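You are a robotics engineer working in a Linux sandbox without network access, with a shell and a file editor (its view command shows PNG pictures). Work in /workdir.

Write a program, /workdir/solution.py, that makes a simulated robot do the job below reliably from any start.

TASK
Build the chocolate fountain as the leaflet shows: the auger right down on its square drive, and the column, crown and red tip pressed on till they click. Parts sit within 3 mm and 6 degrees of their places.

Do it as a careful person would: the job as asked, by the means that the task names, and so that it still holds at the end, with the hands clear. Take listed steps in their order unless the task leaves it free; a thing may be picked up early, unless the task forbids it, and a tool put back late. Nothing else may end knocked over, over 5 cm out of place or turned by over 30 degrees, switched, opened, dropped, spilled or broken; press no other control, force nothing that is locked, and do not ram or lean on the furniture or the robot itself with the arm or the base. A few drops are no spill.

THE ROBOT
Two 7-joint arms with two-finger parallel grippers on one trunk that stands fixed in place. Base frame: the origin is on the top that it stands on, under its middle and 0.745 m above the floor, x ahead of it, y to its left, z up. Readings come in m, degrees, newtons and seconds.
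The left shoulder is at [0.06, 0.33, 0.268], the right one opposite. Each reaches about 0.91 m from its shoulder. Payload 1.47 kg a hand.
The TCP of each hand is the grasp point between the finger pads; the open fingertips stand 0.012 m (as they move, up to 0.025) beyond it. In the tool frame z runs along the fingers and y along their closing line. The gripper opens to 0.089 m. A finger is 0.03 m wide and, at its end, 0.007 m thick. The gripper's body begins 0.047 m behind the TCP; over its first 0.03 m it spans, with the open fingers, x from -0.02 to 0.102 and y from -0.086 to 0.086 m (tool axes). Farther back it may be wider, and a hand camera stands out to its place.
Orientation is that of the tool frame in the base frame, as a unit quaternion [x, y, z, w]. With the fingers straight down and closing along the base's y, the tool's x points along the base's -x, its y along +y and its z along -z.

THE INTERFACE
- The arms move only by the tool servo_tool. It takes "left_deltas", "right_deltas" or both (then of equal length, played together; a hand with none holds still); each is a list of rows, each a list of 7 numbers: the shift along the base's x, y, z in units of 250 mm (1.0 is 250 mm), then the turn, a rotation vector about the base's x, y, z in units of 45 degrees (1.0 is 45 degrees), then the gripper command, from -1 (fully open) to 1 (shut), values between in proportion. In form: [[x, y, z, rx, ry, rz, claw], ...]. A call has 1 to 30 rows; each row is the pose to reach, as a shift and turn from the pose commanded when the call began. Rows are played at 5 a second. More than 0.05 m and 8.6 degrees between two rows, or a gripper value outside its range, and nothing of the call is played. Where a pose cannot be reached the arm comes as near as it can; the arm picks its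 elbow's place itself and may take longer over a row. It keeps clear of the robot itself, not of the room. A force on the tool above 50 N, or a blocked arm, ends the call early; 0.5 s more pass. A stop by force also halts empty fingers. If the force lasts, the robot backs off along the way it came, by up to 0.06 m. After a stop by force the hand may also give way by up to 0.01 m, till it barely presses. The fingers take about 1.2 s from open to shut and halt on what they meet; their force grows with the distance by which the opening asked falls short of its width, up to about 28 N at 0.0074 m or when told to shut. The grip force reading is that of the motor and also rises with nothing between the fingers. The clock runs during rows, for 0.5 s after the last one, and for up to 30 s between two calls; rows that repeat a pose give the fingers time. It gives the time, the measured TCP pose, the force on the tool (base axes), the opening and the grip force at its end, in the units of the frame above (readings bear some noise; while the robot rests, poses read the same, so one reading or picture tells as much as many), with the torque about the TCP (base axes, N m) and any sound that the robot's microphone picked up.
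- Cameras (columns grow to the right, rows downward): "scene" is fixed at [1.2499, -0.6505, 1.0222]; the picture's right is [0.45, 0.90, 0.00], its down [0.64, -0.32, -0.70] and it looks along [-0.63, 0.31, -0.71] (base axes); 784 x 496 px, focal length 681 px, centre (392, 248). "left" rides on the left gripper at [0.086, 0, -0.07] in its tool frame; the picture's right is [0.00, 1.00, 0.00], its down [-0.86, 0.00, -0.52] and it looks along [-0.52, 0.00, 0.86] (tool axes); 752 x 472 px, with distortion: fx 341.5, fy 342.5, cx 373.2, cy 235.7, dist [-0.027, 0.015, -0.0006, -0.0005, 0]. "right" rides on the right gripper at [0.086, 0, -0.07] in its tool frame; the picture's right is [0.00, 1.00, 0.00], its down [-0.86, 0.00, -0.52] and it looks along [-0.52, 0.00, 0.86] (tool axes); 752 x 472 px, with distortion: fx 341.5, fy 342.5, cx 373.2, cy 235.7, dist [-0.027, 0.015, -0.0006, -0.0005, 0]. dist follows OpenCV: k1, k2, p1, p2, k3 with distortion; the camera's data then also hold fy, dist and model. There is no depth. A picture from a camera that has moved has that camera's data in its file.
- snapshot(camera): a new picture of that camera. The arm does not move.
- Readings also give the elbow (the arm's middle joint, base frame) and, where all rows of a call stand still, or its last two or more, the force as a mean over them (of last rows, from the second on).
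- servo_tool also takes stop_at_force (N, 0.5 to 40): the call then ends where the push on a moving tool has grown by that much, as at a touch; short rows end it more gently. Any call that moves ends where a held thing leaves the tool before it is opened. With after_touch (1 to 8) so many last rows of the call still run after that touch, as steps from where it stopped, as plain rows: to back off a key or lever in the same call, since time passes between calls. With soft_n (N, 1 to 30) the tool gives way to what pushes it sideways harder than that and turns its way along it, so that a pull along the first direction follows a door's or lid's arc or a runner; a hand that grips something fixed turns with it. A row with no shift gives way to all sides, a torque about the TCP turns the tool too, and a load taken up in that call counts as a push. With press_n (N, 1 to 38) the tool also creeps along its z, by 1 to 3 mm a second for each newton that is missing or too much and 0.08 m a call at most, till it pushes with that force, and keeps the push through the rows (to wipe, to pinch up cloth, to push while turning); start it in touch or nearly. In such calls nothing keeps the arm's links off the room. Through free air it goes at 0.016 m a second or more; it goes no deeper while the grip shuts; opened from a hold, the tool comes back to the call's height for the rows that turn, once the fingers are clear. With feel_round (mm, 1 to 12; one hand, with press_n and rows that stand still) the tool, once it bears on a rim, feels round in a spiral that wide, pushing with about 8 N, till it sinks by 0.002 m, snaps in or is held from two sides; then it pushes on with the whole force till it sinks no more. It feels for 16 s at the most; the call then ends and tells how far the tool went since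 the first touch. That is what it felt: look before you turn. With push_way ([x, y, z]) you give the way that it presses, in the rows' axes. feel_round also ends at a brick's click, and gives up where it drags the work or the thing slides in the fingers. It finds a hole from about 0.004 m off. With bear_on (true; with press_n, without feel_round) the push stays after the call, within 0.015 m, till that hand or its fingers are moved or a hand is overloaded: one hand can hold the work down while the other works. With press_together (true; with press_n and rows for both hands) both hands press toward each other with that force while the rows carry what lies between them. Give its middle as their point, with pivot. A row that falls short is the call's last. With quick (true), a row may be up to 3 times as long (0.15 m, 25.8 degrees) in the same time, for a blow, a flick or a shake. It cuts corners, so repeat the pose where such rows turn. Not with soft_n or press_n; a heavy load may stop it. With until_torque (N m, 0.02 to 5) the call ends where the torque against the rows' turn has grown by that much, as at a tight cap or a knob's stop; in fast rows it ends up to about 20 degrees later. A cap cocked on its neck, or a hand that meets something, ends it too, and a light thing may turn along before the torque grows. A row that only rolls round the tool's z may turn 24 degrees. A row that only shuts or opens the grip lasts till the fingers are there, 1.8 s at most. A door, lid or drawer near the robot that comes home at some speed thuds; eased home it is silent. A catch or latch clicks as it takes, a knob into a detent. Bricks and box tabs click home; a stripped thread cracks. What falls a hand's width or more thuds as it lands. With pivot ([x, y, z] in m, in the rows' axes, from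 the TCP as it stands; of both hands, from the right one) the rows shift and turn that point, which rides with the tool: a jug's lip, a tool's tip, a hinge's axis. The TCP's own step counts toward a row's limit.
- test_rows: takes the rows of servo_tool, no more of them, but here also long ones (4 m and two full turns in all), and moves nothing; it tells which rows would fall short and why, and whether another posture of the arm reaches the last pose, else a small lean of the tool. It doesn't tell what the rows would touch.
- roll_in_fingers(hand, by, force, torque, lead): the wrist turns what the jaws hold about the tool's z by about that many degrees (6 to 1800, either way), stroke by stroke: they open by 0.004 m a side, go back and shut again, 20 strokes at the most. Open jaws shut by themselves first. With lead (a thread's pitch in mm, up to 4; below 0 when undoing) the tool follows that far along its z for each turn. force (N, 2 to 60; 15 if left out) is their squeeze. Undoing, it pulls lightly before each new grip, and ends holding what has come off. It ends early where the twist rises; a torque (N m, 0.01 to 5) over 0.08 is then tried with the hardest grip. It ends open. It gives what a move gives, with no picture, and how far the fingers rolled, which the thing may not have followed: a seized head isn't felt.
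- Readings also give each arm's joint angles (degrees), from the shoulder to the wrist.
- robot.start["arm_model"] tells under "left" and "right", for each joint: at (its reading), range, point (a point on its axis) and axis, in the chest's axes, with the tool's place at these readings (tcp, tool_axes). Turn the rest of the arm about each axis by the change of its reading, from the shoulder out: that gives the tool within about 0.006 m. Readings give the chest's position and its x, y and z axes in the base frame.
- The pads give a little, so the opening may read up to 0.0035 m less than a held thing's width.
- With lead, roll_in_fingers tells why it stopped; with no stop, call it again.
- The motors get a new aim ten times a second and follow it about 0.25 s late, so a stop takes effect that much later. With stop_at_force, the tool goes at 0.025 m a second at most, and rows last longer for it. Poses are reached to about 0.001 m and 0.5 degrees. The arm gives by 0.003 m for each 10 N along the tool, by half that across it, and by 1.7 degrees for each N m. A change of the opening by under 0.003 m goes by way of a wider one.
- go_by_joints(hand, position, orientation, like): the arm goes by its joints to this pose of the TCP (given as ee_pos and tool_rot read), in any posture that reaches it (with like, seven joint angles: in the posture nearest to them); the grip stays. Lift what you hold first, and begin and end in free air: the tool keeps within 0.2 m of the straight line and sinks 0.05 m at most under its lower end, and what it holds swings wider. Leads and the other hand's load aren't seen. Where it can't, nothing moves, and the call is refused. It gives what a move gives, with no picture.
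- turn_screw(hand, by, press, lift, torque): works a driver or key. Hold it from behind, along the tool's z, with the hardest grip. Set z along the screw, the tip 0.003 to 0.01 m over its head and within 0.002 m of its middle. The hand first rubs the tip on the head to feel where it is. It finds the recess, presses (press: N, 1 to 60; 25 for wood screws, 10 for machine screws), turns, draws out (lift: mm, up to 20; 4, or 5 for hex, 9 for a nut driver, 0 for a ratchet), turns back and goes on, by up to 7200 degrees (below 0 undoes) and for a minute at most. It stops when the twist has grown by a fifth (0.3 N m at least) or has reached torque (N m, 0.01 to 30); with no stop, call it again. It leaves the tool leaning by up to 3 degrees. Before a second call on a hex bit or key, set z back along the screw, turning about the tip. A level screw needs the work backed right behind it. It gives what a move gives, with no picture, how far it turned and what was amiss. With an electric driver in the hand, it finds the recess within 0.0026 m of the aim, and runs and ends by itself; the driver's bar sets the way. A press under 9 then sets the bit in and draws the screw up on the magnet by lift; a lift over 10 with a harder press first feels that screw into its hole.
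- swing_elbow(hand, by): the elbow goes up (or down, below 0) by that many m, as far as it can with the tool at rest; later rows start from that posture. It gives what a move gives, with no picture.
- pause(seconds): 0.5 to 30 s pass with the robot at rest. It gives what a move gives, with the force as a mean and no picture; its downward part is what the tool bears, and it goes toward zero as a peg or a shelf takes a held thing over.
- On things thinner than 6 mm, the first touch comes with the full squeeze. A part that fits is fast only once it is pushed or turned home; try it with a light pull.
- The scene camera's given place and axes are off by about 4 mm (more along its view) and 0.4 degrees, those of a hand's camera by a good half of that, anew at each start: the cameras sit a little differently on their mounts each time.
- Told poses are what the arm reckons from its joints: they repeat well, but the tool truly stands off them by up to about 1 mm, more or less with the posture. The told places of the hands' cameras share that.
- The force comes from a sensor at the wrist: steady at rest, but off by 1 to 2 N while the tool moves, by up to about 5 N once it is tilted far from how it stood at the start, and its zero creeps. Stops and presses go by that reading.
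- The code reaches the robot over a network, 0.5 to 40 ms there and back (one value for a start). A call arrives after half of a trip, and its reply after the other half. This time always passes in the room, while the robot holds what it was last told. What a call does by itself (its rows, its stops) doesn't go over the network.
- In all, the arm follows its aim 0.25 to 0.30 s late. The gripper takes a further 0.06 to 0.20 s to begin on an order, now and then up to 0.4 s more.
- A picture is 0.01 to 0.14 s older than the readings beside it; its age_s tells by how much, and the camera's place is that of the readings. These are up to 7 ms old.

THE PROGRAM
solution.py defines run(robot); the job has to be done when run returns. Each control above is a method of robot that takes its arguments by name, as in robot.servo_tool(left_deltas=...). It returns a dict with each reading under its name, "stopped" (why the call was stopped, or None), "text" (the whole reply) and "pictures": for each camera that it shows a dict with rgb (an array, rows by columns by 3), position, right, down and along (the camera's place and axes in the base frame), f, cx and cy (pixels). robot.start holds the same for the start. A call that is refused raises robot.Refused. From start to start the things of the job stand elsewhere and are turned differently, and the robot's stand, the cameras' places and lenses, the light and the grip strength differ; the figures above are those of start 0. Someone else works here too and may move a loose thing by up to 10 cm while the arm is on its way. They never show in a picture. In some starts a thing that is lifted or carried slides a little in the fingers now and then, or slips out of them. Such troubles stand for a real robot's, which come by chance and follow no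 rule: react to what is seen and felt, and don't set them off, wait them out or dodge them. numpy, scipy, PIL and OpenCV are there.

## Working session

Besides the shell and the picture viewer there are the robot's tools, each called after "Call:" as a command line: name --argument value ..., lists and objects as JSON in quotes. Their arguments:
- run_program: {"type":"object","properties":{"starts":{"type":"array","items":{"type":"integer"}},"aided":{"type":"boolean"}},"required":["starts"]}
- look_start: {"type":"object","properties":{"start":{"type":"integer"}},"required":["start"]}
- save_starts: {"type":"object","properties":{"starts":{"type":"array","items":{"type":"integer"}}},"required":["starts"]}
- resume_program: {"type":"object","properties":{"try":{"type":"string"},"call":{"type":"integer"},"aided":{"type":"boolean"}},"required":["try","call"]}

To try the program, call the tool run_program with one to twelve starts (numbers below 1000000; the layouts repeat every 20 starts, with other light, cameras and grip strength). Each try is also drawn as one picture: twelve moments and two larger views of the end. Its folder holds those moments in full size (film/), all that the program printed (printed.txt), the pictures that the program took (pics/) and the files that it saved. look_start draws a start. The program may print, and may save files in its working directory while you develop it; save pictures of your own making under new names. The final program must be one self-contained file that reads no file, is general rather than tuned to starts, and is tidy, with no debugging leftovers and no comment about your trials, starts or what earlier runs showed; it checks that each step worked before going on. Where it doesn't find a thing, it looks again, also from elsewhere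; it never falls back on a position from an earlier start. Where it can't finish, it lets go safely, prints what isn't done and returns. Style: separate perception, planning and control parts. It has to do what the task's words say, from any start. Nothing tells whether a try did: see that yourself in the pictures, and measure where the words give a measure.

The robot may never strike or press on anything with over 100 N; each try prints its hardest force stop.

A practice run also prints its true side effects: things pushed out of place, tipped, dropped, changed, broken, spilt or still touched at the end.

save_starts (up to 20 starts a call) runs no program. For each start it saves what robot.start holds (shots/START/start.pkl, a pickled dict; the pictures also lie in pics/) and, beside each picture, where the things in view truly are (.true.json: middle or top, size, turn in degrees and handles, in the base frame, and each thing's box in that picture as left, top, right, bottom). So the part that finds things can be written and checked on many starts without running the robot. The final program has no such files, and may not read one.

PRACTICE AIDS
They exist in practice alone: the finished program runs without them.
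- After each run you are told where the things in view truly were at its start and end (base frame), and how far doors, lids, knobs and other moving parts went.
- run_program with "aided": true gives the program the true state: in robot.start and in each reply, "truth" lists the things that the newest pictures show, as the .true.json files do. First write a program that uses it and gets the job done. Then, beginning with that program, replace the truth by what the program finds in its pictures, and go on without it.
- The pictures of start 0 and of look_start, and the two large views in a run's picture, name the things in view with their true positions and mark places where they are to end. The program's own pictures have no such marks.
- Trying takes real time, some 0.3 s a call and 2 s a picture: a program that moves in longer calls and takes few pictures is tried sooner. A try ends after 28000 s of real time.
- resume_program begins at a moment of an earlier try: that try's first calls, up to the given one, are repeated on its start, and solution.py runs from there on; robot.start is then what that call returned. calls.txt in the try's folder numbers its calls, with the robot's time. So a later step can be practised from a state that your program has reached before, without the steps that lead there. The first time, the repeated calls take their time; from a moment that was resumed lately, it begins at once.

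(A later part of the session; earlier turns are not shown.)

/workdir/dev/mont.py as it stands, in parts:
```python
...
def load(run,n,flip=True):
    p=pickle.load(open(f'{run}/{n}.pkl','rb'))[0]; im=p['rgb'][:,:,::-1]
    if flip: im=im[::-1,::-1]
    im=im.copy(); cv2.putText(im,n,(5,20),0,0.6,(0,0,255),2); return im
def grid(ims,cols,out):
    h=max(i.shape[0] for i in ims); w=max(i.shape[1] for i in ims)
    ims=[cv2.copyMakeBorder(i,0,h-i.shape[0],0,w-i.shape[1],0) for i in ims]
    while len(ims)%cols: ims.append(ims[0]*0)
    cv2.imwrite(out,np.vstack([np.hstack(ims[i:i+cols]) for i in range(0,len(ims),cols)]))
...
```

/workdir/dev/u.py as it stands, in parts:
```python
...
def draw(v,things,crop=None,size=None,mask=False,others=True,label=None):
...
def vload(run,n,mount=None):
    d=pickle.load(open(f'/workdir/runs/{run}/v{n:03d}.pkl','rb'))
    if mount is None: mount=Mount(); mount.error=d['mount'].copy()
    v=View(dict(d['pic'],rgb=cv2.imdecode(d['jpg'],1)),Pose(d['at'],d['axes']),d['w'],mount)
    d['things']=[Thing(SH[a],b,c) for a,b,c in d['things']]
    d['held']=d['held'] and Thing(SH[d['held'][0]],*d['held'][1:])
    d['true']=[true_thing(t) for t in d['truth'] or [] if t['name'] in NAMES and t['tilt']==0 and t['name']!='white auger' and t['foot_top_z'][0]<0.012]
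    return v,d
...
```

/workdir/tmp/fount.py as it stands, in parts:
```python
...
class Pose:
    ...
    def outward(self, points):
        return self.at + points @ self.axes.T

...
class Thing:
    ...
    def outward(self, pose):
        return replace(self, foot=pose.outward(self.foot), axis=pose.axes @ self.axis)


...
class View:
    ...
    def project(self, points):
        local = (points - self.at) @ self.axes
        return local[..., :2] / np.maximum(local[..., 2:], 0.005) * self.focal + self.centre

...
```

```bash
cd /workdir && cat dev/hooks.py dev/u.py build.sh dev/ed.py dev/lg.py dev/fits.py; ls dev tmp runs runs/013_start42 | head -150
```

```text
# ---------------------------------------------------------------- dev hooks (not in the final file)
import time as _time, pickle as _pickle, traceback as _tb, sys as _sys
np.set_printoptions(precision=1, suppress=True, linewidth=250)
_L = open('log.txt', 'w'); _S = dict(t=0, n=0, calls=0, truth=None, w0=_time.time(), job=None)
_NM = {'white auger': AUGER, 'brown spacer': SPACER, 'large fountain tier': LARGE_TIER, 'medium fountain tier': MEDIUM_TIER, 'small fountain tier': SMALL_TIER,
       'fountain column': COLUMN, 'copper crown': CROWN, 'red auger tip': TIP, 'chocolate fountain base': BASE}
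def _log(*a):
    print('%5.1f #%d' % (_S['t'], _S['calls']), *a, file=_L, flush=True)
def _th(t):
    if t is None: return 'None'
    s = '%s@%s t%.1f s%.2f' % (t.shape.name, t.foot * 1e3, t.tilt, t.support)
    tr = [x for x in (_S['truth'] or []) if _NM.get(x['name']) is t.shape]
    if tr:
        x = min(tr, key=lambda x: length(t.middle - x['centre'])); s += ' err%s tt%d' % ((t.middle - x['centre']) * 1e3, x['tilt'])
    return s
def _caller(k=2):
    f = _sys._getframe(k); out = []
    while f and len(out) < 3:
        if not f.f_code.co_name.startswith(('_', '<')) and f.f_code.co_name not in ('play', 'act', 'build', 'run'): out.append(f.f_code.co_name)
        f = f.f_back
    return '<'.join(out)
_note = Arm.note
def _n(self, r):
    _note(self, r)
    if r is self.robot.start: return
    _S['t'] = r['time_s']; _S['calls'] += 1; j = _S['job']
    h = ' foot%s' % (j.held.outward(self.pose).foot * 1e3) if j and j.held else ''
    _log(_caller(), self.pose.at * 1e3, attitude_angles(self.pose.axes), 'F', self.force, 'w%.1f' % (self.opening * 1e3), 'q', self.joints.astype(int).tolist() if 'travel' in _caller() else '', h,
         (r['stopped'] or '')[:70], ('HEARD ' + str(r['heard'])) if r.get('heard') else '')
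Arm.note = _n
def _look(self):
    r = self.robot.snapshot(camera='right'); _S['calls'] += 1; _S['truth'] = r.get('truth'); _S['n'] += 1; p = r['pictures']['right']
    _pickle.dump(dict(pic={k: v for k, v in p.items() if k != 'rgb'}, at=self.arm.pose.at, axes=self.arm.pose.axes, w=float(self.arm.opening), mount=self.mount.error, truth=r.get('truth'),
                      jpg=cv2.imencode('.png', p['rgb'])[1], who=_caller(),
                      held=self.held and (self.held.shape.name, self.held.foot, self.held.axis), done=self.world.done,
                      things=[(t.shape.name, t.foot, t.axis) for t in self.world.things]), open('v%03d.pkl' % _S['n'], 'wb'))
    _log('LOOK', _S['n'], _caller())
    return View(p, self.arm.pose, float(self.arm.opening), self.mount)
Job.look = _look
_locate = locate
def locate(belief, views, *a, **k):
    r = _locate(belief, views, *a, **k)
    if len(views) == 1: _log('   locate', _caller(), _th(r), 'moved', (r.middle - belief.thing.middle) * 1e3, '%.1fdeg' % angle_between(r.axis, belief.thing.axis))
    return r
_ff = find_fountain
def find_fountain(*a):
    r = _ff(*a); _log('   fountain', _th(r[0][0]), [round(float(t.support), 2) for t in r[0]]); return r
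_sv = Job.survey
def _survey(self):
    _sv(self); _log('SURVEY mount', self.mount.error[:3] * 1e3, np.degrees(self.mount.error[3:]) * 10, 'done', self.world.done)
    _S['truth'] = None
    for t in [self.world.base, *self.world.loose, *self.world.fixed]: _log('   ', _th(t))
Job.survey = _survey
_hv = Job.hover
def _hover(self, ways):
    w = _hv(self, ways); _log('HOVER', _caller(), 'k', [x is w for x in ways].index(True), 'merit %.2f slack %.1f' % (w.merit, w.slack * 1e3)); return w
Job.hover = _hover
_si = Setback.__init__
def _sinit(self, *a): _si(self, *a); _log('SETBACK', *a)
Setback.__init__ = _sinit
_ji = Job.__init__
def _jinit(self, robot): _S['job'] = self; _ji(self, robot)
Job.__init__ = _jinit
_run = run
def run(robot):
    try: _run(robot)
    except Exception: _log(_tb.format_exc()); print(_tb.format_exc()[-700:])
    print('t', _S['t'], 'wall %d' % (_time.time() - _S['w0']), 'looks', _S['n'])
import os as _os, re as _re
_START = int((_re.findall(r'start(\d+)', _os.getcwd()) or [0])[-1]); _R = np.random.default_rng(_START); _S['drop'] = False
_play = Arm.play
def _pl(self, poses, **o):
    if _S['drop'] and len(poses) > 3:
        _S['drop'] = False; j = _S['job']; poses = subdivide([self.pose, *poses], 0.047, 8.3)[1:]
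        k = int(_R.integers(1, len(poses)))
        if k > 24: _play(self, poses[:k - 20]); poses = poses[k - 20:]; k = 20
        poses = poses[:k + 4]; wide = 1 - 2 * (HOLDS[j.held.shape].width + 8 * MM) / OPEN
        rows = [[*((p.at - self.pose.at) / 0.25), *(Rotation.from_matrix(p.axes @ self.pose.axes.T).as_rotvec(degrees=True) / 45), wide if i >= k - 2 else 1] for i, p in enumerate(poses)]
        _log('FORCED DROP', j.held.shape.name, 'near', j.held.outward(poses[min(k, len(poses) - 1)]).foot * 1e3)
        self.note(self.robot.servo_tool(right_deltas=np.array(rows).tolist())); _play(self, [self.pose] * 4); self.set_opening(0)
        return False
    return _play(self, poses, **o)
Arm.play = _pl
def _collect(self):
    self.survey()
    while self.world.done < (0, 1, 3, 5)[_START % 4]: self.act()
    for shape in (AUGER, COLUMN, TIP, CROWN, SPACER, SPACER, SPACER, SMALL_TIER, MEDIUM_TIER, LARGE_TIER):
        try:
            for _ in range(2):
                th = [t for t in self.world.loose if t.shape is shape]
                if th and not self.held: self.take(th[0], any_grips(self.world, th[0]))
            if not self.held: continue
            top = max(t.foot[2] + t.shape.height for t in self.world.fountain) + 0.014
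            ways = placings(self.world, self.held, Thing(shape, np.r_[self.world.base.foot[:2], top]), 0.001, close_by=self.world.fountain)
            _S['drop'] = True; self.hover(ways)
        except Setback:
            _S['drop'] = False
            if self.held: self.let_go()
            if th: self.world = self.world.without(th[0])
            self.come_out()
    _log('COLLECTED')
    for poses in ROUNDS_OF_LOOKS: [self.look() for pose in poses if self.travel(pose, OPEN)]
if 1000 <= _START < 2000: Job.build = _collect
import sys,pickle,glob,time,json,types
sys.path.insert(0,'/workdir/dev')
from mont import grid
def src(): return ''.join(open(f).read() for f in sorted(glob.glob('/workdir/src/*.py')))
open('/workdir/tmp/fount.py','w').write(src()); sys.path.insert(0,'/workdir/tmp')
import fount
from fount import *
np.set_printoptions(precision=2,suppress=True,linewidth=200)
CAMAX=np.array([[0,1,0],[-0.856,0,-0.517],[-0.517,0,0.856]]).T
def mkview(pic,w,mount):
    A=np.array([pic[k] for k in('right','down','along')]).T; R=Rotation.from_matrix(A@CAMAX.T).as_matrix()
    return View(pic,Pose(np.array(pic['position'])-R@CAMERA,R),w,mount)
def old(run,n,w,mount): return mkview(pickle.load(open(f'/workdir/runs/{run}/{n}.pkl','rb'))[0],w,mount)
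def draw(v,things,crop=None,size=None,mask=False,others=True,label=None):
    im=(255*(v.rgb[...,::-1]/255)**0.8).astype(np.uint8).copy()
    if mask: im[cv2.morphologyEx(v.fingers.astype(np.uint8),cv2.MORPH_GRADIENT,np.ones((2,2)))>0]=(255,0,255)
    P=[contour(t,v,[o for o in things if o is not t] if others else ())[1] for t in things]
    lo=np.zeros(2,int); hi=v.size; f=1
    if crop is not None:
        t=crop; A=v.project(t.middle+np.array([[a*t.shape.radius,b*t.shape.radius,c*t.shape.height/2] for a in(-1,1) for b in(-1,1) for c in(-1,1)])@np.array([*across(t.axis),t.axis]))
        c=(A.min(0)+A.max(0))/2; h=min((A.max(0)-A.min(0)).max()/2+6,300); lo=(c-h).astype(int); hi=lo+int(2*h); f=size/int(2*h)
        im=cv2.warpAffine(im,np.array([[f,0,(0.5-lo[0])*f-0.5],[0,f,(0.5-lo[1])*f-0.5]]),(size,size),flags=cv2.INTER_CUBIC)
    for p in P:
        for q in ((p-lo+0.5)*f-0.5).clip(-99,9999): cv2.circle(im,(int(q[0]*16),int(q[1]*16)),14,(0,255,0),-1,cv2.LINE_AA,4)
    im=im[::-1,::-1].copy()
    if label: cv2.putText(im,label,(4,16),0,0.5,(0,0,255),1)
    return im
NAMES={'white auger':AUGER,'brown spacer':SPACER,'large fountain tier':LARGE_TIER,'medium fountain tier':MEDIUM_TIER,'small fountain tier':SMALL_TIER,'fountain column':COLUMN,'copper crown':CROWN,'red auger tip':TIP,'chocolate fountain base':BASE}
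def survey(n):
    d=pickle.load(open(f'/workdir/data/survey_{n}.pkl','rb')); m=Mount()
    views=[mkview(v[0],OPEN,m) for v in d['views']]; T={}
    for tl in [d['start']['truth'],d['scene'][1]]+[v[2] for v in d['views']]:
        for t in tl: T[(t['name'],round(t['centre'][0],2),round(t['centre'][1],2))]=t
    return views,m,list(T.values())
def true_thing(t):
    s=NAMES[t['name']]; return Thing(s,np.array(t['centre'])-UP*s.height/2)
ALL=sorted(int(f.split('_')[-1][:-4]) for f in glob.glob('/workdir/data/survey_*.pkl'))
def layout(n):
    T={}
    for f in glob.glob(f'/workdir/shots/{n}/pics/*.true.json'):
        for t in json.load(open(f))['things']: T[(t['name'],round(t['centre'][0],2),round(t['centre'][1],2))]=t
    T=list(T.values()); b=true_thing([t for t in T if t['name']=='chocolate fountain base'][0]); c=b.foot[:2]+[0,0.06]
    B=Board(c,0,(0.62,0.31)); lf=([t for t in T if 'leaflet' in t['name']] or [dict(centre=[0.6,0.12,0],yaw=0)])[0]
    low=np.array([0,-0.55]); P=ground_grid(low,(1.15,0.2),0.002); L=(P[...,:2]-lf['centre'][:2])@np.array([level(lf['yaw'])[:2],level(lf['yaw']+90)[:2]]).T
    S=Leaflet((np.array(lf['centre'])-0.0965*level(lf['yaw']+90))[:2],lf['yaw']); loose=[]
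    for t in T:
        if t['name'] in NAMES and NAMES[t['name']] is not BASE:
            s=NAMES[t['name']]; m=np.array(t['centre']); ax=UP.copy()
            if t['tilt']>2: ax=B.beyond(m)[1]*np.sin(np.radians(t['tilt']))+UP*np.cos(np.radians(t['tilt']))
            th=Thing(s,m-ax*s.height/2,ax)
            if t['tilt']>2: th=Thing(s,th.foot*[1,1,0]+UP*s.foot_radius*np.sin(np.radians(t['tilt'])),ax)
            loose.append(th)
    return World(B,S,b,0,tuple(loose),(Thing(CUP,np.r_[c+[.23,.11],.01]),Thing(PEG,np.r_[c+[-.2,-.11],.01])))
SH={s.name:s for s in (BASE,COLUMN,AUGER,SPACER,LARGE_TIER,MEDIUM_TIER,SMALL_TIER,CROWN,TIP,CUP,PEG)}
def vload(run,n,mount=None):
    d=pickle.load(open(f'/workdir/runs/{run}/v{n:03d}.pkl','rb'))
    if mount is None: mount=Mount(); mount.error=d['mount'].copy()
    v=View(dict(d['pic'],rgb=cv2.imdecode(d['jpg'],1)),Pose(d['at'],d['axes']),d['w'],mount)
    d['things']=[Thing(SH[a],b,c) for a,b,c in d['things']]
    d['held']=d['held'] and Thing(SH[d['held'][0]],*d['held'][1:])
    d['true']=[true_thing(t) for t in d['truth'] or [] if t['name'] in NAMES and t['tilt']==0 and t['name']!='white auger' and t['foot_top_z'][0]<0.012]
    return v,d
def nviews(run): return len(glob.glob(f'/workdir/runs/{run}/v*.pkl'))
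def world_of(run,n):
    v,d=vload(run,n); L=layout(int(run.split('start')[1])%20); T=d['things']; k=1+d['done']
    return replace(L,base=T[0],done=d['done'],loose=tuple(t for t in T[k:] if t.shape in HOLDS),fixed=tuple(t for t in T[k:] if t.shape not in HOLDS)),d
def profile(world,poses,roll,points):
    comfort, room = world.arm_room(poses, roll); swept = carried(points, poses)
    clear = np.minimum(world.distance(swept, world.things), world.above_ground(swept)).min(1)
    print(' comfort',comfort.astype(int),'\n room',(room*1e3).astype(int),'\n clear',(clear*1e3).astype(int))
#!/bin/bash
cd /workdir; cat src/*.py > solution.py
if [ "$1" != final ]; then cat dev/hooks.py >> solution.py; fi
python3 -m py_compile solution.py && (python3 -m pyflakes solution.py 2>/dev/null | head); wc -l solution.py
A,B,B2,C,D=('/workdir/src/'+n for n in ('a_head.py','b_perception.py','b_perception2.py','c_planning.py','d_control.py'))
def sub(f,a,b,cnt=1):
    s=open(f).read(); assert s.count(a)>=1,(f,a); open(f,'w').write(s.replace(a,b) if cnt==0 else s.replace(a,b,cnt))
def between(f,a,b,new):
    s=open(f).read(); i=s.index(a); j=s.index(b,i+1) if b else len(s); open(f,'w').write(s[:i]+new+s[j:])
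import sys,re
f=open(f'/workdir/runs/{sys.argv[1]}/log.txt').read().splitlines(); a,b=float(sys.argv[2]),float(sys.argv[3]); pat=sys.argv[4] if len(sys.argv)>4 else '.'
for l in f:
    try: t=float(l.split()[0])
    except: print(l); continue
    if a<=t<=b and re.search(pat,l):
        l=re.sub(r'stopped in row (\d+) \(right hand\): (the )?',r'STOP\1 ',l).replace('force on the tool changed by as mu','F').replace(' q   ',' ').replace('find_fountain<find_fountain<line_up','ref').replace('find_in_hand<','inhand<')
        print(re.sub(r'\[ +','[',re.sub(r' +',' ',l)).strip()[:200])
import sys,re
# one line per attempt at fitting
for run in sys.argv[2:]:
    L=open(f'/workdir/runs/{run}/log.txt').read().splitlines(); cur=''
    def out():
        if cur and re.search(sys.argv[1],cur): print(re.sub(r'\[ +','[',re.sub(' +',' ',cur))[:230])
    for l in L:
        if 'LOOK' in l and 'line_up' in l: out(); cur='%s v%s'%(run.split('start')[1],l.split('LOOK')[1].split()[0]); n=0
        elif 'inhand' in l.replace('find_in_hand','inhand') and 'line_up' in l:
            m=re.search(r'put_on (.*)@\[.*?\] (t\S+ s\S+) err(\[.*?\]) (tt\d+) moved (\[.*?\]) (\S+)',l); cur+=' %s %s e%s %s mv%s %s'%m.groups() if m else ' ?'
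        elif ' fountain ' in l and cur and 'err' in l: cur+=' B'+re.search(r'err(\[.*?\])',l).group(1)
        elif 'move<line_up' in l and cur: cur+=' hp'+str([int(float(x)) for x in re.findall(r'\[(.*?)\]',l)[1].split()])
        elif 'feel<' in l and 'go_home' in l and 'foot' in l: cur+=' z%d%s'%(float(re.search(r'foot\[(.*?)\]',l).group(1).split()[2]),'*' if 'snap' in l else '')
        elif 'HOVER' in l or 'SETBACK' in l: out(); cur=''
    out()
dev:
ed.py
film.py
fits.py
geo.py
hooks.py
kin.py
lg.py
lib0.py
mont.py
slides.py
u.py
vis0.py

runs:
002_start1
003_start0
004_start0
005_start7
006_start7
007_start7
008_start7
009_start1
009_start10
009_start14
009_start2
010_start20
010_start23
010_start24
010_start25
010_start26
010_start28
010_start29
010_start31
010_start32
010_start37
010_start38
010_start39
011_start40
011_start43
011_start47
011_start48
012_start48
013_start1000
013_start1001
013_start1002
013_start1003
013_start42
013_start45
013_start46
013_start49
013_start51
013_start53
013_start55
013_start57

runs/013_start42:
calls.txt
film
film.png
log.txt
pics
printed.txt
solution.py
v001.pkl
v002.pkl
v003.pkl
v004.pkl
v005.pkl
v006.pkl
v007.pkl
v008.pkl
v009.pkl
v010.pkl
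v011.pkl
v012.pkl
v013.pkl
v014.pkl
v015.pkl
v016.pkl
v017.pkl
v018.pkl
v019.pkl
v020.pkl
v021.pkl
v022.pkl
v023.pkl
v024.pkl
v025.pkl
v026.pkl
v027.pkl
v028.pkl
v029.pkl
v030.pkl
v031.pkl
v032.pkl
v033.pkl
v034.pkl
v035.pkl
v036.pkl
v037.pkl
v038.pkl
v039.pkl
v040.pkl
v041.pkl
v042.pkl
v043.pkl
v044.pkl
v045.pkl
v046.pkl
v047.pkl
v048.pkl
v049.pkl
v050.pkl
v051.pkl
v052.pkl
v053.pkl
v054.pkl
v055.pkl
v056.pkl
v057.pkl
v058.pkl
v059.pkl
v060.pkl
v061.pkl
v062.pkl
v063.pkl
v064.pkl
v065.pkl
v066.pkl
v067.pkl
v068.pkl
v069.pkl
v070.pkl
v071.pkl
v072.pkl
v073.pkl
v074.pkl
v075.pkl
v076.pkl
v077.pkl
v078.pkl
v079.pkl
v080.pkl
v081.pkl
v082.pkl
v083.pkl
v084.pkl
v085.pkl
v086.pkl
```

```bash
cd /workdir && python3 dev/fits.py 'spacer|tip|crown' 013_start42 013_start45 013_start49 013_start53 013_start55 | cut -c1-200; cat dev/mont.py; python3 - <<'E'
import pickle
d=pickle.load(open('/workdir/runs/013_start42/v030.pkl','rb'))
print(d['who']); 
for t in d['truth'][:4]: print(t)
E
```

```text
42 v21 spacer t4.8 s0.80 e[-1.8 1.5 -1. ] tt0 mv[-1.4 0.5 -0.8] 4.9deg B[-1.9 -0.2 -0.5] hp[89, 46, 0] z216 z209 z209 z204
42 v22 spacer t0.3 s0.76 e[-1.9 1. -1.3] tt4 mv[-0.5 0.1 0.1] 0.4deg B[-2.1 0.1 -0.6] hp[89, 46, 1] z216 z87 z84
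42 v30 spacer t2.7 s0.77 e[-0.1 -0.9 -1.7] tt1 mv[0.2 -1.2 -1.2] 3.1deg B[-0.7 2.6 -0.2] hp[-90, 44, 0] z216 z210 z210 z210
42 v31 spacer t0.2 s0.74 e[-0.5 -2.7 -3.1] tt7 mv[-0.5 -3.7 -1.3] 0.1deg B[-0.4 2.6 1.4] hp[-90, 44, 0] z221* z221
42 v32 spacer t0.1 s0.75 e[-0.2 -3.6 -3.1] tt7 mv[0.1 -1.8 0.2] 0.1deg B[-1.1 2.9 0.4] hp[-90, 45, 0] z221 z221
42 v33 spacer t0.1 s0.73 e[-0.3 -3. -3.1] tt7 mv[-0.1 -0.8 0. ] 0.0deg B[-0.9 3. 0.2] hp[-90, 45, 0] z221 z221
42 v34 spacer t0.3 s0.73 e[-0.7 -3.7 -3.3] tt7 mv[0.2 -0.9 0.1] 0.2deg B[-0.8 2.8 0.1] hp[-90, 45, 0] z222 z222
42 v35 spacer t0.5 s0.73 e[-0.9 -3.6 -3.3] tt7 mv[-0.1 -0.1 -0.2] 0.4deg B[-0.7 3.2 0.1] hp[-90, 45, 0] z221 z221
42 v36 spacer t0.3 s0.73 e[-0.4 -3.9 -3.4] tt7 mv[-0.1 -0.4 0.2] 0.2deg B[-0.8 3.1 0.2] hp[-90, 44, 1] z222 z222
42 v37 spacer t0.5 s0.75 e[-0.5 -4.9 -3.3] tt7 mv[0.2 -1.4 -0.2] 0.3deg B[-1. 2.6 0. ] hp[-90, 45, 0] z221 z221
42 v51 spacer t3.0 s0.73 e[-0.7 -0.9 -1.2] tt0 mv[0.1 -0.2 -1.2] 3.0deg B[-1.6 2.1 -0.3] hp[-75, 45, 0] z215 z213 z212 z212
42 v52 spacer t2.2 s0.63 e[-0.1 -4.2 -4.3] tt10 mv[0.5 -5. -2. ] 2.4deg B[-1.8 2.4 -0.5] hp[-76, 46, 1] z218* z218
42 v53 spacer t0.8 s0.60 e[0.4 -4.2 -3.9] tt12 mv[0.7 -2. -0.1] 1.0deg B[-1.9 2.6 -0.4] hp[-76, 46, 1] z219 z219
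42 v54 spacer t0.7 s0.62 e[-0.1 -4.8 -3.4] tt12 mv[-0. -1.6 0.4] 0.3deg B[-1.9 2.7 -0.2] hp[-75, 46, 0] z219 z219
42 v55 spacer t0.4 s0.60 e[-0.2 -4.4 -4.4] tt12 mv[0.4 -0.8 0.2] 0.3deg B[-1.8 2.5 -0.3] hp[-75, 46, 0] z221 z221
42 v56 spacer t0.5 s0.60 e[-0.1 -3.6 -3.7] tt12 mv[-0.2 0.7 0.4] 0.6deg B[-1.7 2.4 -0.2] hp[-75, 47, 1] z220 z219
42 v57 spacer t1.8 s0.59 e[0.4 -8.4 -5.7] tt15 mv[0.7 -4.8 -1.6] 2.0deg B[-2. 3.2 0.1] hp[-76, 45, 1] z218 z218
42 v58 spacer t0.3 s0.62 e[1.2 -9.4 -5.2] tt13 mv[1.2 -2.9 -0.1] 0.5deg B[-1.6 2.1 -0.4] hp[-76, 45, 1] z217 z217
42 v72 spacer t2.8 s0.78 e[-0.2 -0.5 -1.4] tt0 mv[0. -1.8 -1.1] 2.8deg B[-1. 2.6 -0. ] hp[-90, 45, 0] z222 z222
42 v73 spacer t0.3 s0.77 e[-0.7 -1.5 -2. ] tt4 mv[-0.1 -1.8 -0.5] 0.3deg B[-1.1 2.8 -0. ] hp[-90, 45, 0] z221 z221
42 v74 spacer t0.2 s0.76 e[0. -2. -2.3] tt5 mv[0. -1.5 -0. ] 0.1deg B[-1.2 2.7 -0.1] hp[-90, 45, 0] z222 z222
42 v75 spacer t0.2 s0.79 e[-0.5 -2.5 -1.8] tt5 mv[0.2 -0.7 0. ] 0.0deg B[-1.3 2.8 0. ] hp[-89, 44, 0] z221 z221
42 v76 spacer t0.2 s0.79 e[-0.5 -1.9 -1.7] tt5 mv[0.1 0.6 0.4] 0.2deg B[-1.2 2.8 0.1] hp[-90, 45, 0] z222 z222
42 v77 spacer t0.1 s0.78 e[-0.2 -2.1 -1.9] tt5 mv[-0. -0.5 -0.3] 0.1deg B[-1. 2.4 -0.1] hp[-90, 45, 0] z223 z223
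42 v78 spacer t0.1 s0.75 e[-0.6 -2.1 -2.6] tt5 mv[-0.2 -0.5 0.1] 0.0deg B[-1.3 2.5 -0. ] hp[-90, 45, 0] z223 z223
42 v79 spacer t0.2 s0.77 e[0.2 -2.4 -1.7] tt5 mv[-0. -0.3 -0.2] 0.1deg B[-1.3 2.8 -0. ] hp[-90, 45, 0] z215 z205 z204 z204
42 v93 spacer t2.9 s0.78 e[-0.4 -0.8 -1.9] tt0 mv[-0.1 -1.9 -1.3] 2.9deg B[-0.9 1.9 1.1] hp[-89, 44, 0] z215 z132 z127
42 v101 spacer t4.0 s0.77 e[-0.7 1. -1.8] tt0 mv[0.3 0.7 -1.4] 4.0deg B[-2.2 2.2 -0.2] hp[-45, 45, 0] z216 z175 z171
42 v109 crown t3.3 s0.77 e[-2.3 0.5 0.5] tt4 mv[0.3 0.5 1. ] 3.3deg B[-1.9 1.6 0.5] hp[151, -16, 3] z222 z218*
42 v113 red tip t1.1 s0.48 e[0.6 0.5 3.6] tt1 mv[2.7 0.5 3.4] 1.1deg B[-1.8 1.6 -0.2] hp[164, 0, 1] z238 z238
42 v114 red tip t2.1 s0.56 e[-1.3 0.1 2.3] tt1 mv[0.4 -0.8 0.1] 2.2deg B[-1.7 1.2 0.2] hp[165, 0, -1] z238 z238
42 v115 red tip t2.9 s0.52 e[0.9 0.6 3.6] tt3 mv[2.4 -0.5 1.8] 3.1deg B[-1.6 1.3 -0. ] hp[164, -2, 0] z238 z238
42 v116 red tip t1.5 s0.54 e[-0.1 0.3 3.4] tt2 mv[1.3 -0.4 2. ] 1.8deg B[-2. 1.1 -0.2] hp[165, -1, 0] z239 z239
42 v117 red tip t6.9 s0.56 e[3.3 -0.2 5.7] tt1 mv[3.3 -0.5 2.4] 6.9deg B[-1.6 1.6 -0.4] hp[164, -8, 0] z242 z238 z238
42 v118 red tip t2.3 s0.57 e[2.9 -0.7 7.3] tt8 mv[3.9 -1.9 6. ] 2.3deg B[-1.7 1.1 -0.2] hp[164, -9, -1] z240 z240
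42 v119 red tip t3.0 s0.64 e[3. -1.1 7.8] tt10 mv[3.1 -0.6 4.4] 3.0deg B[-1.9 1.2 -0.3] hp[165, -10, 1] z242 z242
42 v120 red tip t1.3 s0.64 e[2.8 -0.6 6.9] tt10 mv[1.9 -0.2 2.1] 1.1deg B[-1.9 1.4 -0.5] hp[165, -11, 2] z252 z252
45 v18 spacer t3.9 s0.75 e[1.7 1. -0.7] tt1 mv[1.4 2.7 -0.9] 3.9deg B[2. -0.5 -0.3] hp[104, 46, 1] z215 z88 z84
45 v26 spacer t3.8 s0.74 e[0.5 -0.3 -1. ] tt0 mv[0.9 0.6 -0.7] 3.9deg B[0.5 0.8 0.2] hp[-74, 45, 0] z215 z131 z128
45 v34 spacer t3.9 s0.78 e[2. 0.3 -0.4] tt1 mv[1.5 1.5 -0.7] 4.2deg B[2.2 0.3 -0.2] hp[106, 45, -1] z216 z175 z172
45 v42 crown t1.1 s0.63 e[1.1 -1.3 0.6] tt1 mv[0.5 -1.8 0.5] 1.3deg B[2.1 0. -0.1] hp[44, 17, 1] z221 z218*
45 v46 red tip t4.6 s0.64 e[2.7 2.7 -0.7] tt2 mv[1.2 0.2 -0.4] 4.8deg B[1.9 0.2 -0.3] hp[76, 33, -2] z237 z231*
49 v27 spacer t5.0 s0.66 e[0.2 -0.1 -1.4] tt0 mv[0.2 -0.6 -1.9] 5.2deg B[-0.2 1.1 -1.3] hp[-60, 46, 0] z215 z195 z185 z181 z168 z168
49 v28 spacer t0.7 s0.69 e[0.1 -0.1 -1.2] tt4 mv[0.2 -0.7 0.8] 0.7deg B[-1.5 2.6 0.1] hp[-59, 46, 0] z222 z222
49 v29 spacer t0.7 s0.66 e[-0.4 -0.4 -1.2] tt4 mv[0.4 -0.1 -0.1] 0.5deg B[-1.1 2.7 -0. ] hp[-60, 46, 0] z223 z223
49 v30 spacer t0.4 s0.67 e[-0.2 0.4 -1.6] tt5 mv[-0.1 0.2 -0.3] 0.3deg B[-1.1 2.8 -0.2] hp[-60, 47, 0] z215 z197 z192 z183 z173 z173
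49 v31 spacer t0.4 s0.67 e[-0.3 -0.4 -1.8] tt4 mv[-0.1 -0.4 0.5] 0.3deg B[1.5 -1.8 -0.8] hp[-59, 46, 0] z225* z224
49 v32 spacer t0.7 s0.61 e[-0.1 -0.4 0.1] tt0 mv[0.6 0.1 1. ] 0.6deg B[3.1 -3.8 -1.5] hp[-60, 47, 0] z225 z225
49 v33 spacer t1.1 s0.63 e[-0.2 -0.2 -0.1] tt1 mv[-0.3 0.1 -0. ] 0.8deg B[2.7 -2.9 -1.2] hp[-59, 48, -1] z224 z224
49 v34 spacer t0.3 s0.64 e[0.2 -0. -0.2] tt0 mv[0.1 -0.2 0.1] 0.2deg B[3.6 -4.3 -1.7] hp[-59, 48, 0] z225 z225
49 v48 spacer t5.6 s0.68 e[-0.4 -0.4 -1.6] tt0 mv[-0.1 -0.5 -1.7] 5.3deg B[-0.4 0.2 -1.7] hp[-60, 47, 0] z216 z205 z88 z83
49 v56 spacer t4.2 s0.78 e[0. -3.1 -2.2] tt1 mv[0.1 -2.8 -2.2] 4.1deg B[-0.1 0.9 -1.1] hp[-89, 46, 0] z216 z203 z131 z126
49 v75 spacer t0.3 s0.65 e[-0.9 -1.1 -0.5] tt0 mv[-0.7 0.5 -0.3] 0.1deg B[0. -1.4 -0.1] hp[90, 42, 0] z215 z176 z171
53 v18 spacer t3.2 s0.70 e[1.1 -1.9 -1.7] tt0 mv[0.6 -0.9 -1.5] 3.2deg B[0.2 1.2 -0.2] hp[-74, 44, 0] z221 z216 z191 z183 z87 z83
53 v26 spacer t4.5 s0.70 e[0.3 0.7 -1. ] tt1 mv[0.4 0.3 -1.2] 4.4deg B[0.8 0.5 -0.6] hp[-73, 46, -1] z215 z132 z127
53 v34 spacer t0.5 s0.68 e[0.7 1.1 0.2] tt0 mv[-0. 1.5 -0.1] 0.2deg B[1.8 1.1 0.2] hp[-45, 42, 0] z215 z176 z171
53 v42 crown t0.6 s0.58 e[0.4 0.5 -0.1] tt0 mv[-1.5 -0.5 -0. ] 0.7deg B[1.5 3. -0.4] hp[45, 15, 0] z222 z217*
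53 v46 red tip t3.5 s0.38 e[-0.3 1.7 1.3] tt0 mv[-0. 1.8 0.7] 3.7deg B[1.7 1.7 -0.7] hp[-90, 11, 0] z237 z237 z231*
55 v15 spacer t3.6 s0.73 e[0.4 0.6 -2.1] tt3 mv[0.6 2.2 -1.1] 3.8deg B[0.3 2.7 -0.3] hp[-105, 45, 0] z221 z221
55 v16 spacer t0.9 s0.70 e[-0.1 0.3 -1.8] tt6 mv[-0.3 0. 0.3] 0.8deg B[-0. 3.2 0.4] hp[-106, 45, 1] z221 z221
55 v17 spacer t1.8 s0.72 e[-0.9 -2.7 -1.8] tt6 mv[-0.9 -2.8 -0.2] 1.9deg B[-0.3 2.7 0.2] hp[-105, 44, 0] z222 z222
55 v18 spacer t0.2 s0.74 e[-0.6 -3.3 -2.3] tt5 mv[-0.4 -1.3 -0.3] 0.1deg B[0.1 3. -0. ] hp[-105, 44, 0] z222 z222
55 v19 spacer t0.2 s0.74 e[-1.4 -3. -2.1] tt5 mv[-0.1 -0.5 0.1] 0.1deg B[0.1 2.8 0.2] hp[-105, 44, 0] z223 z223
55 v20 spacer t0.1 s0.75 e[-0.9 -2.4 -2.2] tt5 mv[-0. 0.2 0. ] 0.1deg B[0.3 2.8 0.1] hp[-105, 44, 0] z222 z222
55 v21 spacer t0.1 s0.73 e[-1.2 -2.7 -2.1] tt5 mv[0.3 0. 0.2] 0.1deg B[0.1 2.5 0.1] hp[-105, 44, 0] z222 z222
55 v22 spacer t0.4 s0.74 e[-1.4 -2.6 -2.4] tt5 mv[-0.2 0.3 -0.3] 0.0deg B[-0. 2.5 -0.2] hp[-105, 44, 0] z221 z221
55 v36 spacer t2.3 s0.73 e[0.5 0.1 -1.1] tt0 mv[0.6 -1.1 -1.4] 2.1deg B[-1.2 2.2 -0.4] hp[-59, 44, 0] z222 z223
55 v37 spacer t1.3 s0.64 e[1.4 -3.3 -3.2] tt8 mv[1.6 -4.4 -1.9] 1.1deg B[-1.3 2.4 -0.7] hp[-61, 44, 1] z220 z220
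55 v38 spacer t2.5 s0.58 e[2. -3.5 -4.3] tt11 mv[1.1 -2. -0.5] 2.5deg B[-1.6 3.1 -0.2] hp[-62, 46, 3] z219 z218
55 v39 spacer t2.8 s0.42 e[1. -1. -6.6] tt18 mv[-0.2 2.1 -1.8] 2.7deg B[-1.5 3.1 -0.3] hp[-65, 47, 7] z215 z212 z212 z212
55 v40 spacer t2.7 s0.40 e[5.7 -7.5 -5.5] tt20 mv[4.2 -7. 0.9] 2.6deg B[-1.3 2.9 -0.5] hp[-63, 46, 3] z217 z215 z215 z215
55 v41 spacer t2.6 s0.35 e[5. -6.9 -8.9] tt26 mv[2.2 -3.1 -2.7] 2.3deg B[-1. 2. -0.8] hp[-62, 48, 3] z215 z211 z212 z212
55 v42 spacer t5.3 s0.25 e[6.5 -9.6 -7.2] tt29 mv[1.7 -4.1 2.5] 4.9deg B[2.5 -2.8 -1.7] hp[-60, 43, 0] z215 z213 z213 z213
55 v43 spacer t4.5 s0.36 e[3.9 -8. -9.5] tt25 mv[-0.9 -0.2 -1.6] 4.6deg B[-0.5 1.3 -1.2] hp[-61, 48, 1] z215 z210 z210 z210
55 v57 spacer t0.3 s0.79 e[-1.8 0.9 -0.3] tt0 mv[-1.1 -0.4 -0.3] 0.4deg B[-1.3 0.1 -0.7] hp[105, 45, 0] z215 z179 z156 z143 z116 z112
55 v58 spacer t0.8 s0.76 e[-1.7 0. -0.3] tt0 mv[-0.1 -0.7 0.1] 0.5deg B[-1.1 0.4 -0.8] hp[104, 45, 0] z215 z87 z83
55 v78 spacer t2.8 s0.79 e[-0.1 -1.4 -1.9] tt0 mv[-0.4 -2. -2. ] 3.0deg B[-1. 2.3 -0.5] hp[-89, 44, 0] z223* z223
55 v79 spacer t1.9 s0.79 e[-0.4 -2. -2.1] tt3 mv[0.2 -1.1 -0.6] 1.7deg B[-0.7 3. -0.4] hp[-89, 46, 0] z222 z222
55 v80 spacer t1.7 s0.78 e[-0.2 -2.1 -2.2] tt5 mv[-0.2 -0.8 0.7] 1.6deg B[-0.8 3.2 -0.3] hp[-89, 44, 0] z223 z223
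55 v81 spacer t0.2 s0.79 e[-0.5 -2.2 -1.6] tt3 mv[0.1 -0.1 -0.2] 0.1deg B[-1. 2.8 -0.6] hp[-89, 44, 0] z222 z222
55 v82 spacer t1.1 s0.79 e[-1.1 0.3 -1.2] tt3 mv[-0.4 1.8 0.7] 0.9deg B[-0.8 2.7 -0.4] hp[-89, 45, 0] z223 z223
55 v83 spacer t1.1 s0.79 e[-0.1 -1.2 -1.5] tt4 mv[0.3 -1.1 -0.6] 1.0deg B[-0.8 3.2 -0.2] hp[-89, 44, 0] z223 z223
55 v84 spacer t0.1 s0.79 e[-0.4 -1.7 -2.2] tt3 mv[-0.1 -0.7 0.2] 0.0deg B[-1. 3.2 -0.1] hp[-89, 44, 0] z223 z223
55 v85 spacer t0.1 s0.79 e[-0.4 -1.6 -2.1] tt3 mv[0.4 -0.5 -0.3] 0.1deg B[-0.7 2.9 -0.5] hp[-89, 44, 0] z215 z188 z182 z132 z126
import sys,pickle,cv2,numpy as np
def load(run,n,flip=True):
    p=pickle.load(open(f'{run}/{n}.pkl','rb'))[0]; im=p['rgb'][:,:,::-1]
    if flip: im=im[::-1,::-1]
    im=im.copy(); cv2.putText(im,n,(5,20),0,0.6,(0,0,255),2); return im
def grid(ims,cols,out):
    h=max(i.shape[0] for i in ims); w=max(i.shape[1] for i in ims)
    ims=[cv2.copyMakeBorder(i,0,h-i.shape[0],0,w-i.shape[1],0) for i in ims]
    while len(ims)%cols: ims.append(ims[0]*0)
    cv2.imwrite(out,np.vstack([np.hstack(ims[i:i+cols]) for i in range(0,len(ims),cols)]))
if __name__=='__main__':
    grid([load(sys.argv[1],n) for n in sys.argv[3:]],2,sys.argv[2])
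line_up<put_on
{'name': 'white auger', 'centre': [0.59, -0.255, 0.153], 'size': [0.023, 0.023, 0.178], 'yaw': 90.0, 'tilt': 0, 'foot_top_z': [0.064, 0.242]}
{'name': 'brown spacer', 'centre': [0.59, -0.255, 0.093], 'size': [0.042, 0.042, 0.018], 'yaw': -143.0, 'tilt': 0, 'foot_top_z': [0.084, 0.102]}
{'name': 'large fountain tier', 'centre': [0.59, -0.255, 0.115], 'size': [0.12, 0.12, 0.026], 'yaw': -14.0, 'tilt': 0, 'foot_top_z': [0.102, 0.128]}
{'name': 'brown spacer', 'centre': [0.589, -0.253, 0.265], 'size': [0.042, 0.042, 0.018], 'yaw': -139.0, 'tilt': 1, 'foot_top_z': [0.256, 0.274]}
```

```bash
cd /workdir && cat > tmp/s1.py <<'E'
import sys; sys.path.insert(0,'/workdir/dev')
from u import *
ims=[]
for run,n in [('013_start42',30),('013_start49',27),('013_start55',15),('013_start42',113),('013_start45',46),('013_start42',109)]:
    v,d=vload(run,n)
    h=d['held'].outward(v.tool)
    ims.append(draw(v,[h,*d['things']],label=f'{run} {n}'))
grid(ims,2,'/workdir/tmp/a.png')
E
python3 tmp/s1.py
```

```text
(no output)
```

View /workdir/tmp/a.png

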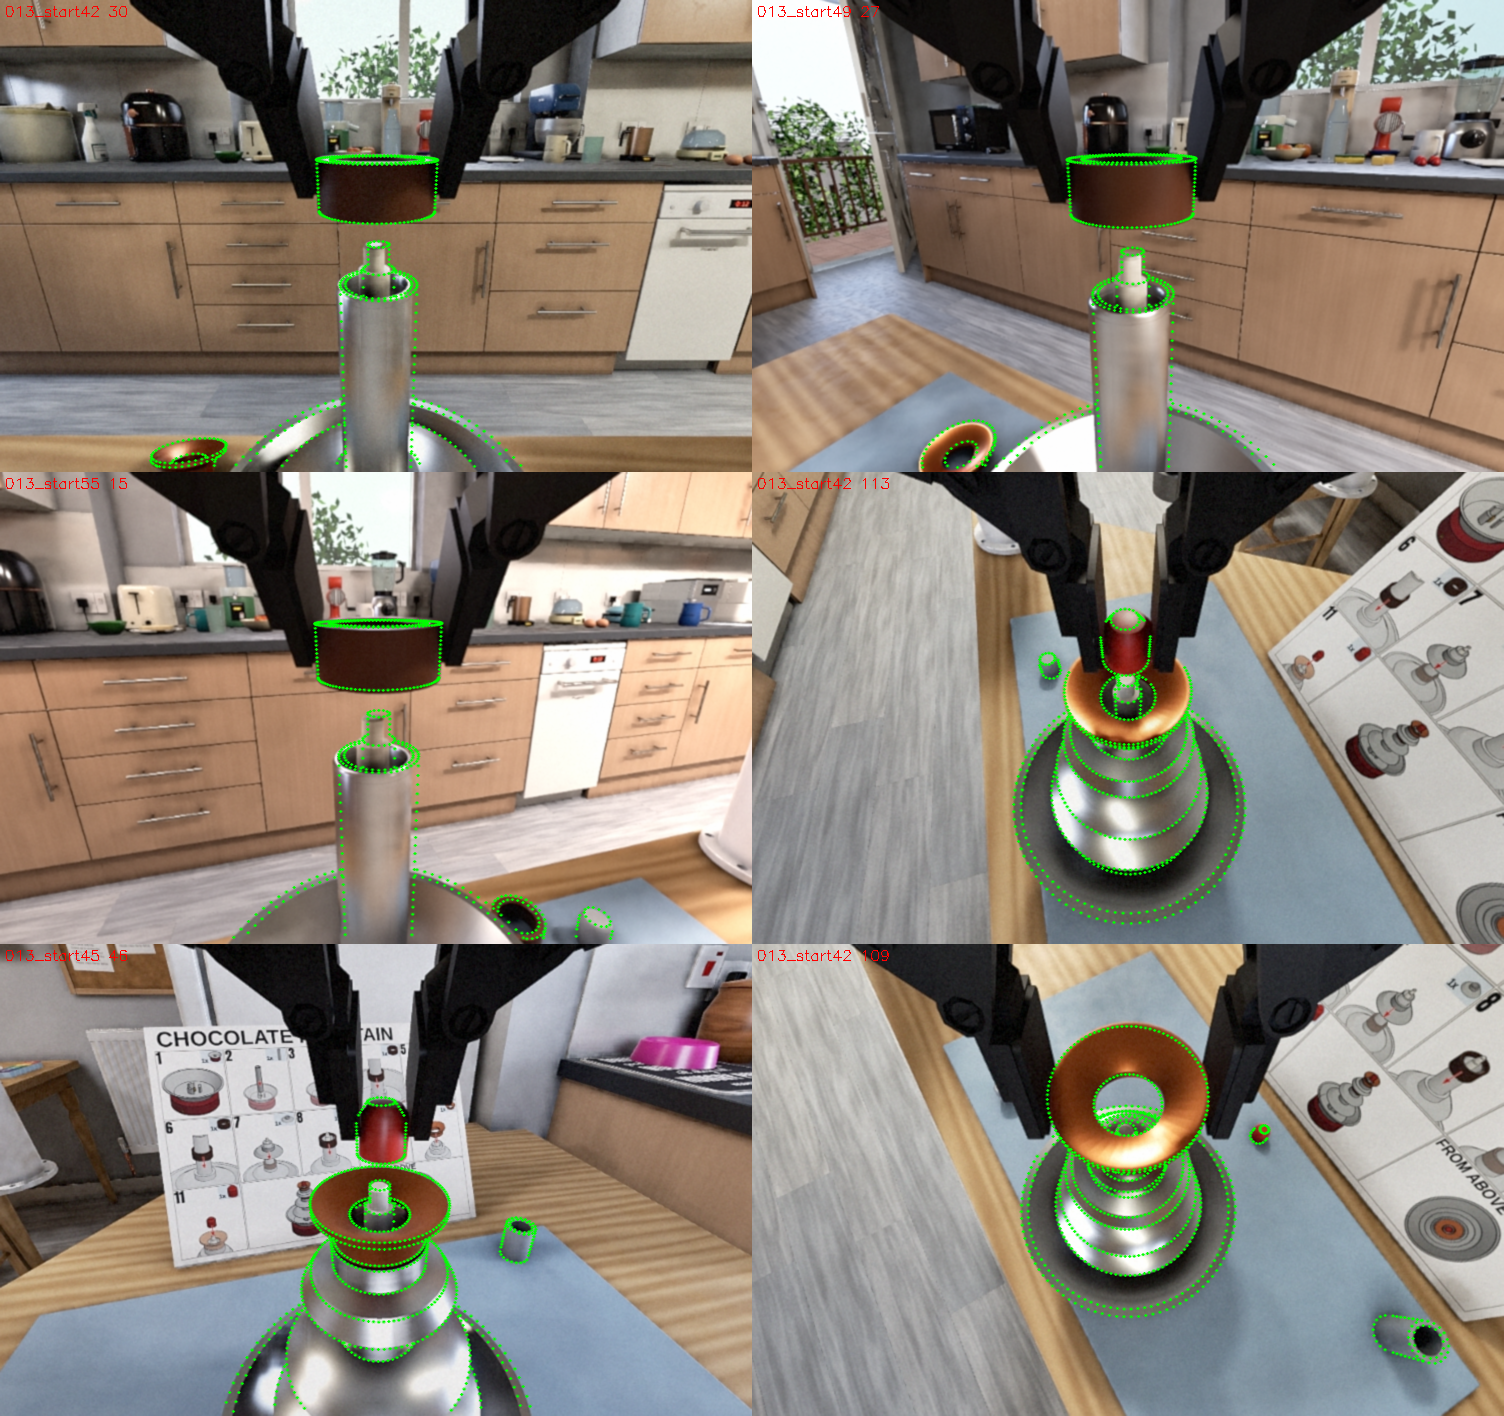

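```bash
cd /workdir && cat > tmp/s1.py <<'E'
import sys; sys.path.insert(0,'/workdir/dev')
from u import *
ims=[]
for run,n in [('013_start42',30),('013_start49',27),('013_start55',15),('013_start45',18),('013_start53',34),('013_start42',52)]:
    v,d=vload(run,n)
    h=d['held'].outward(v.tool)
    raw=cv2.imdecode(d['jpg'],1)[::-1,::-1,::-1]
    c=v.size-1-v.project(h.middle)
    x,y=int(c[0]),int(c[1])
    im=raw[y-50:y+130,x-80:x+80]
    im=(255*(im/255.)**0.6).astype(np.uint8)
    ims.append(cv2.resize(im,None,fx=4,fy=4,interpolation=cv2.INTER_NEAREST))
grid(ims,3,'/workdir/tmp/a.png')
E
python3 tmp/s1.py
```

```text
(no output)
```

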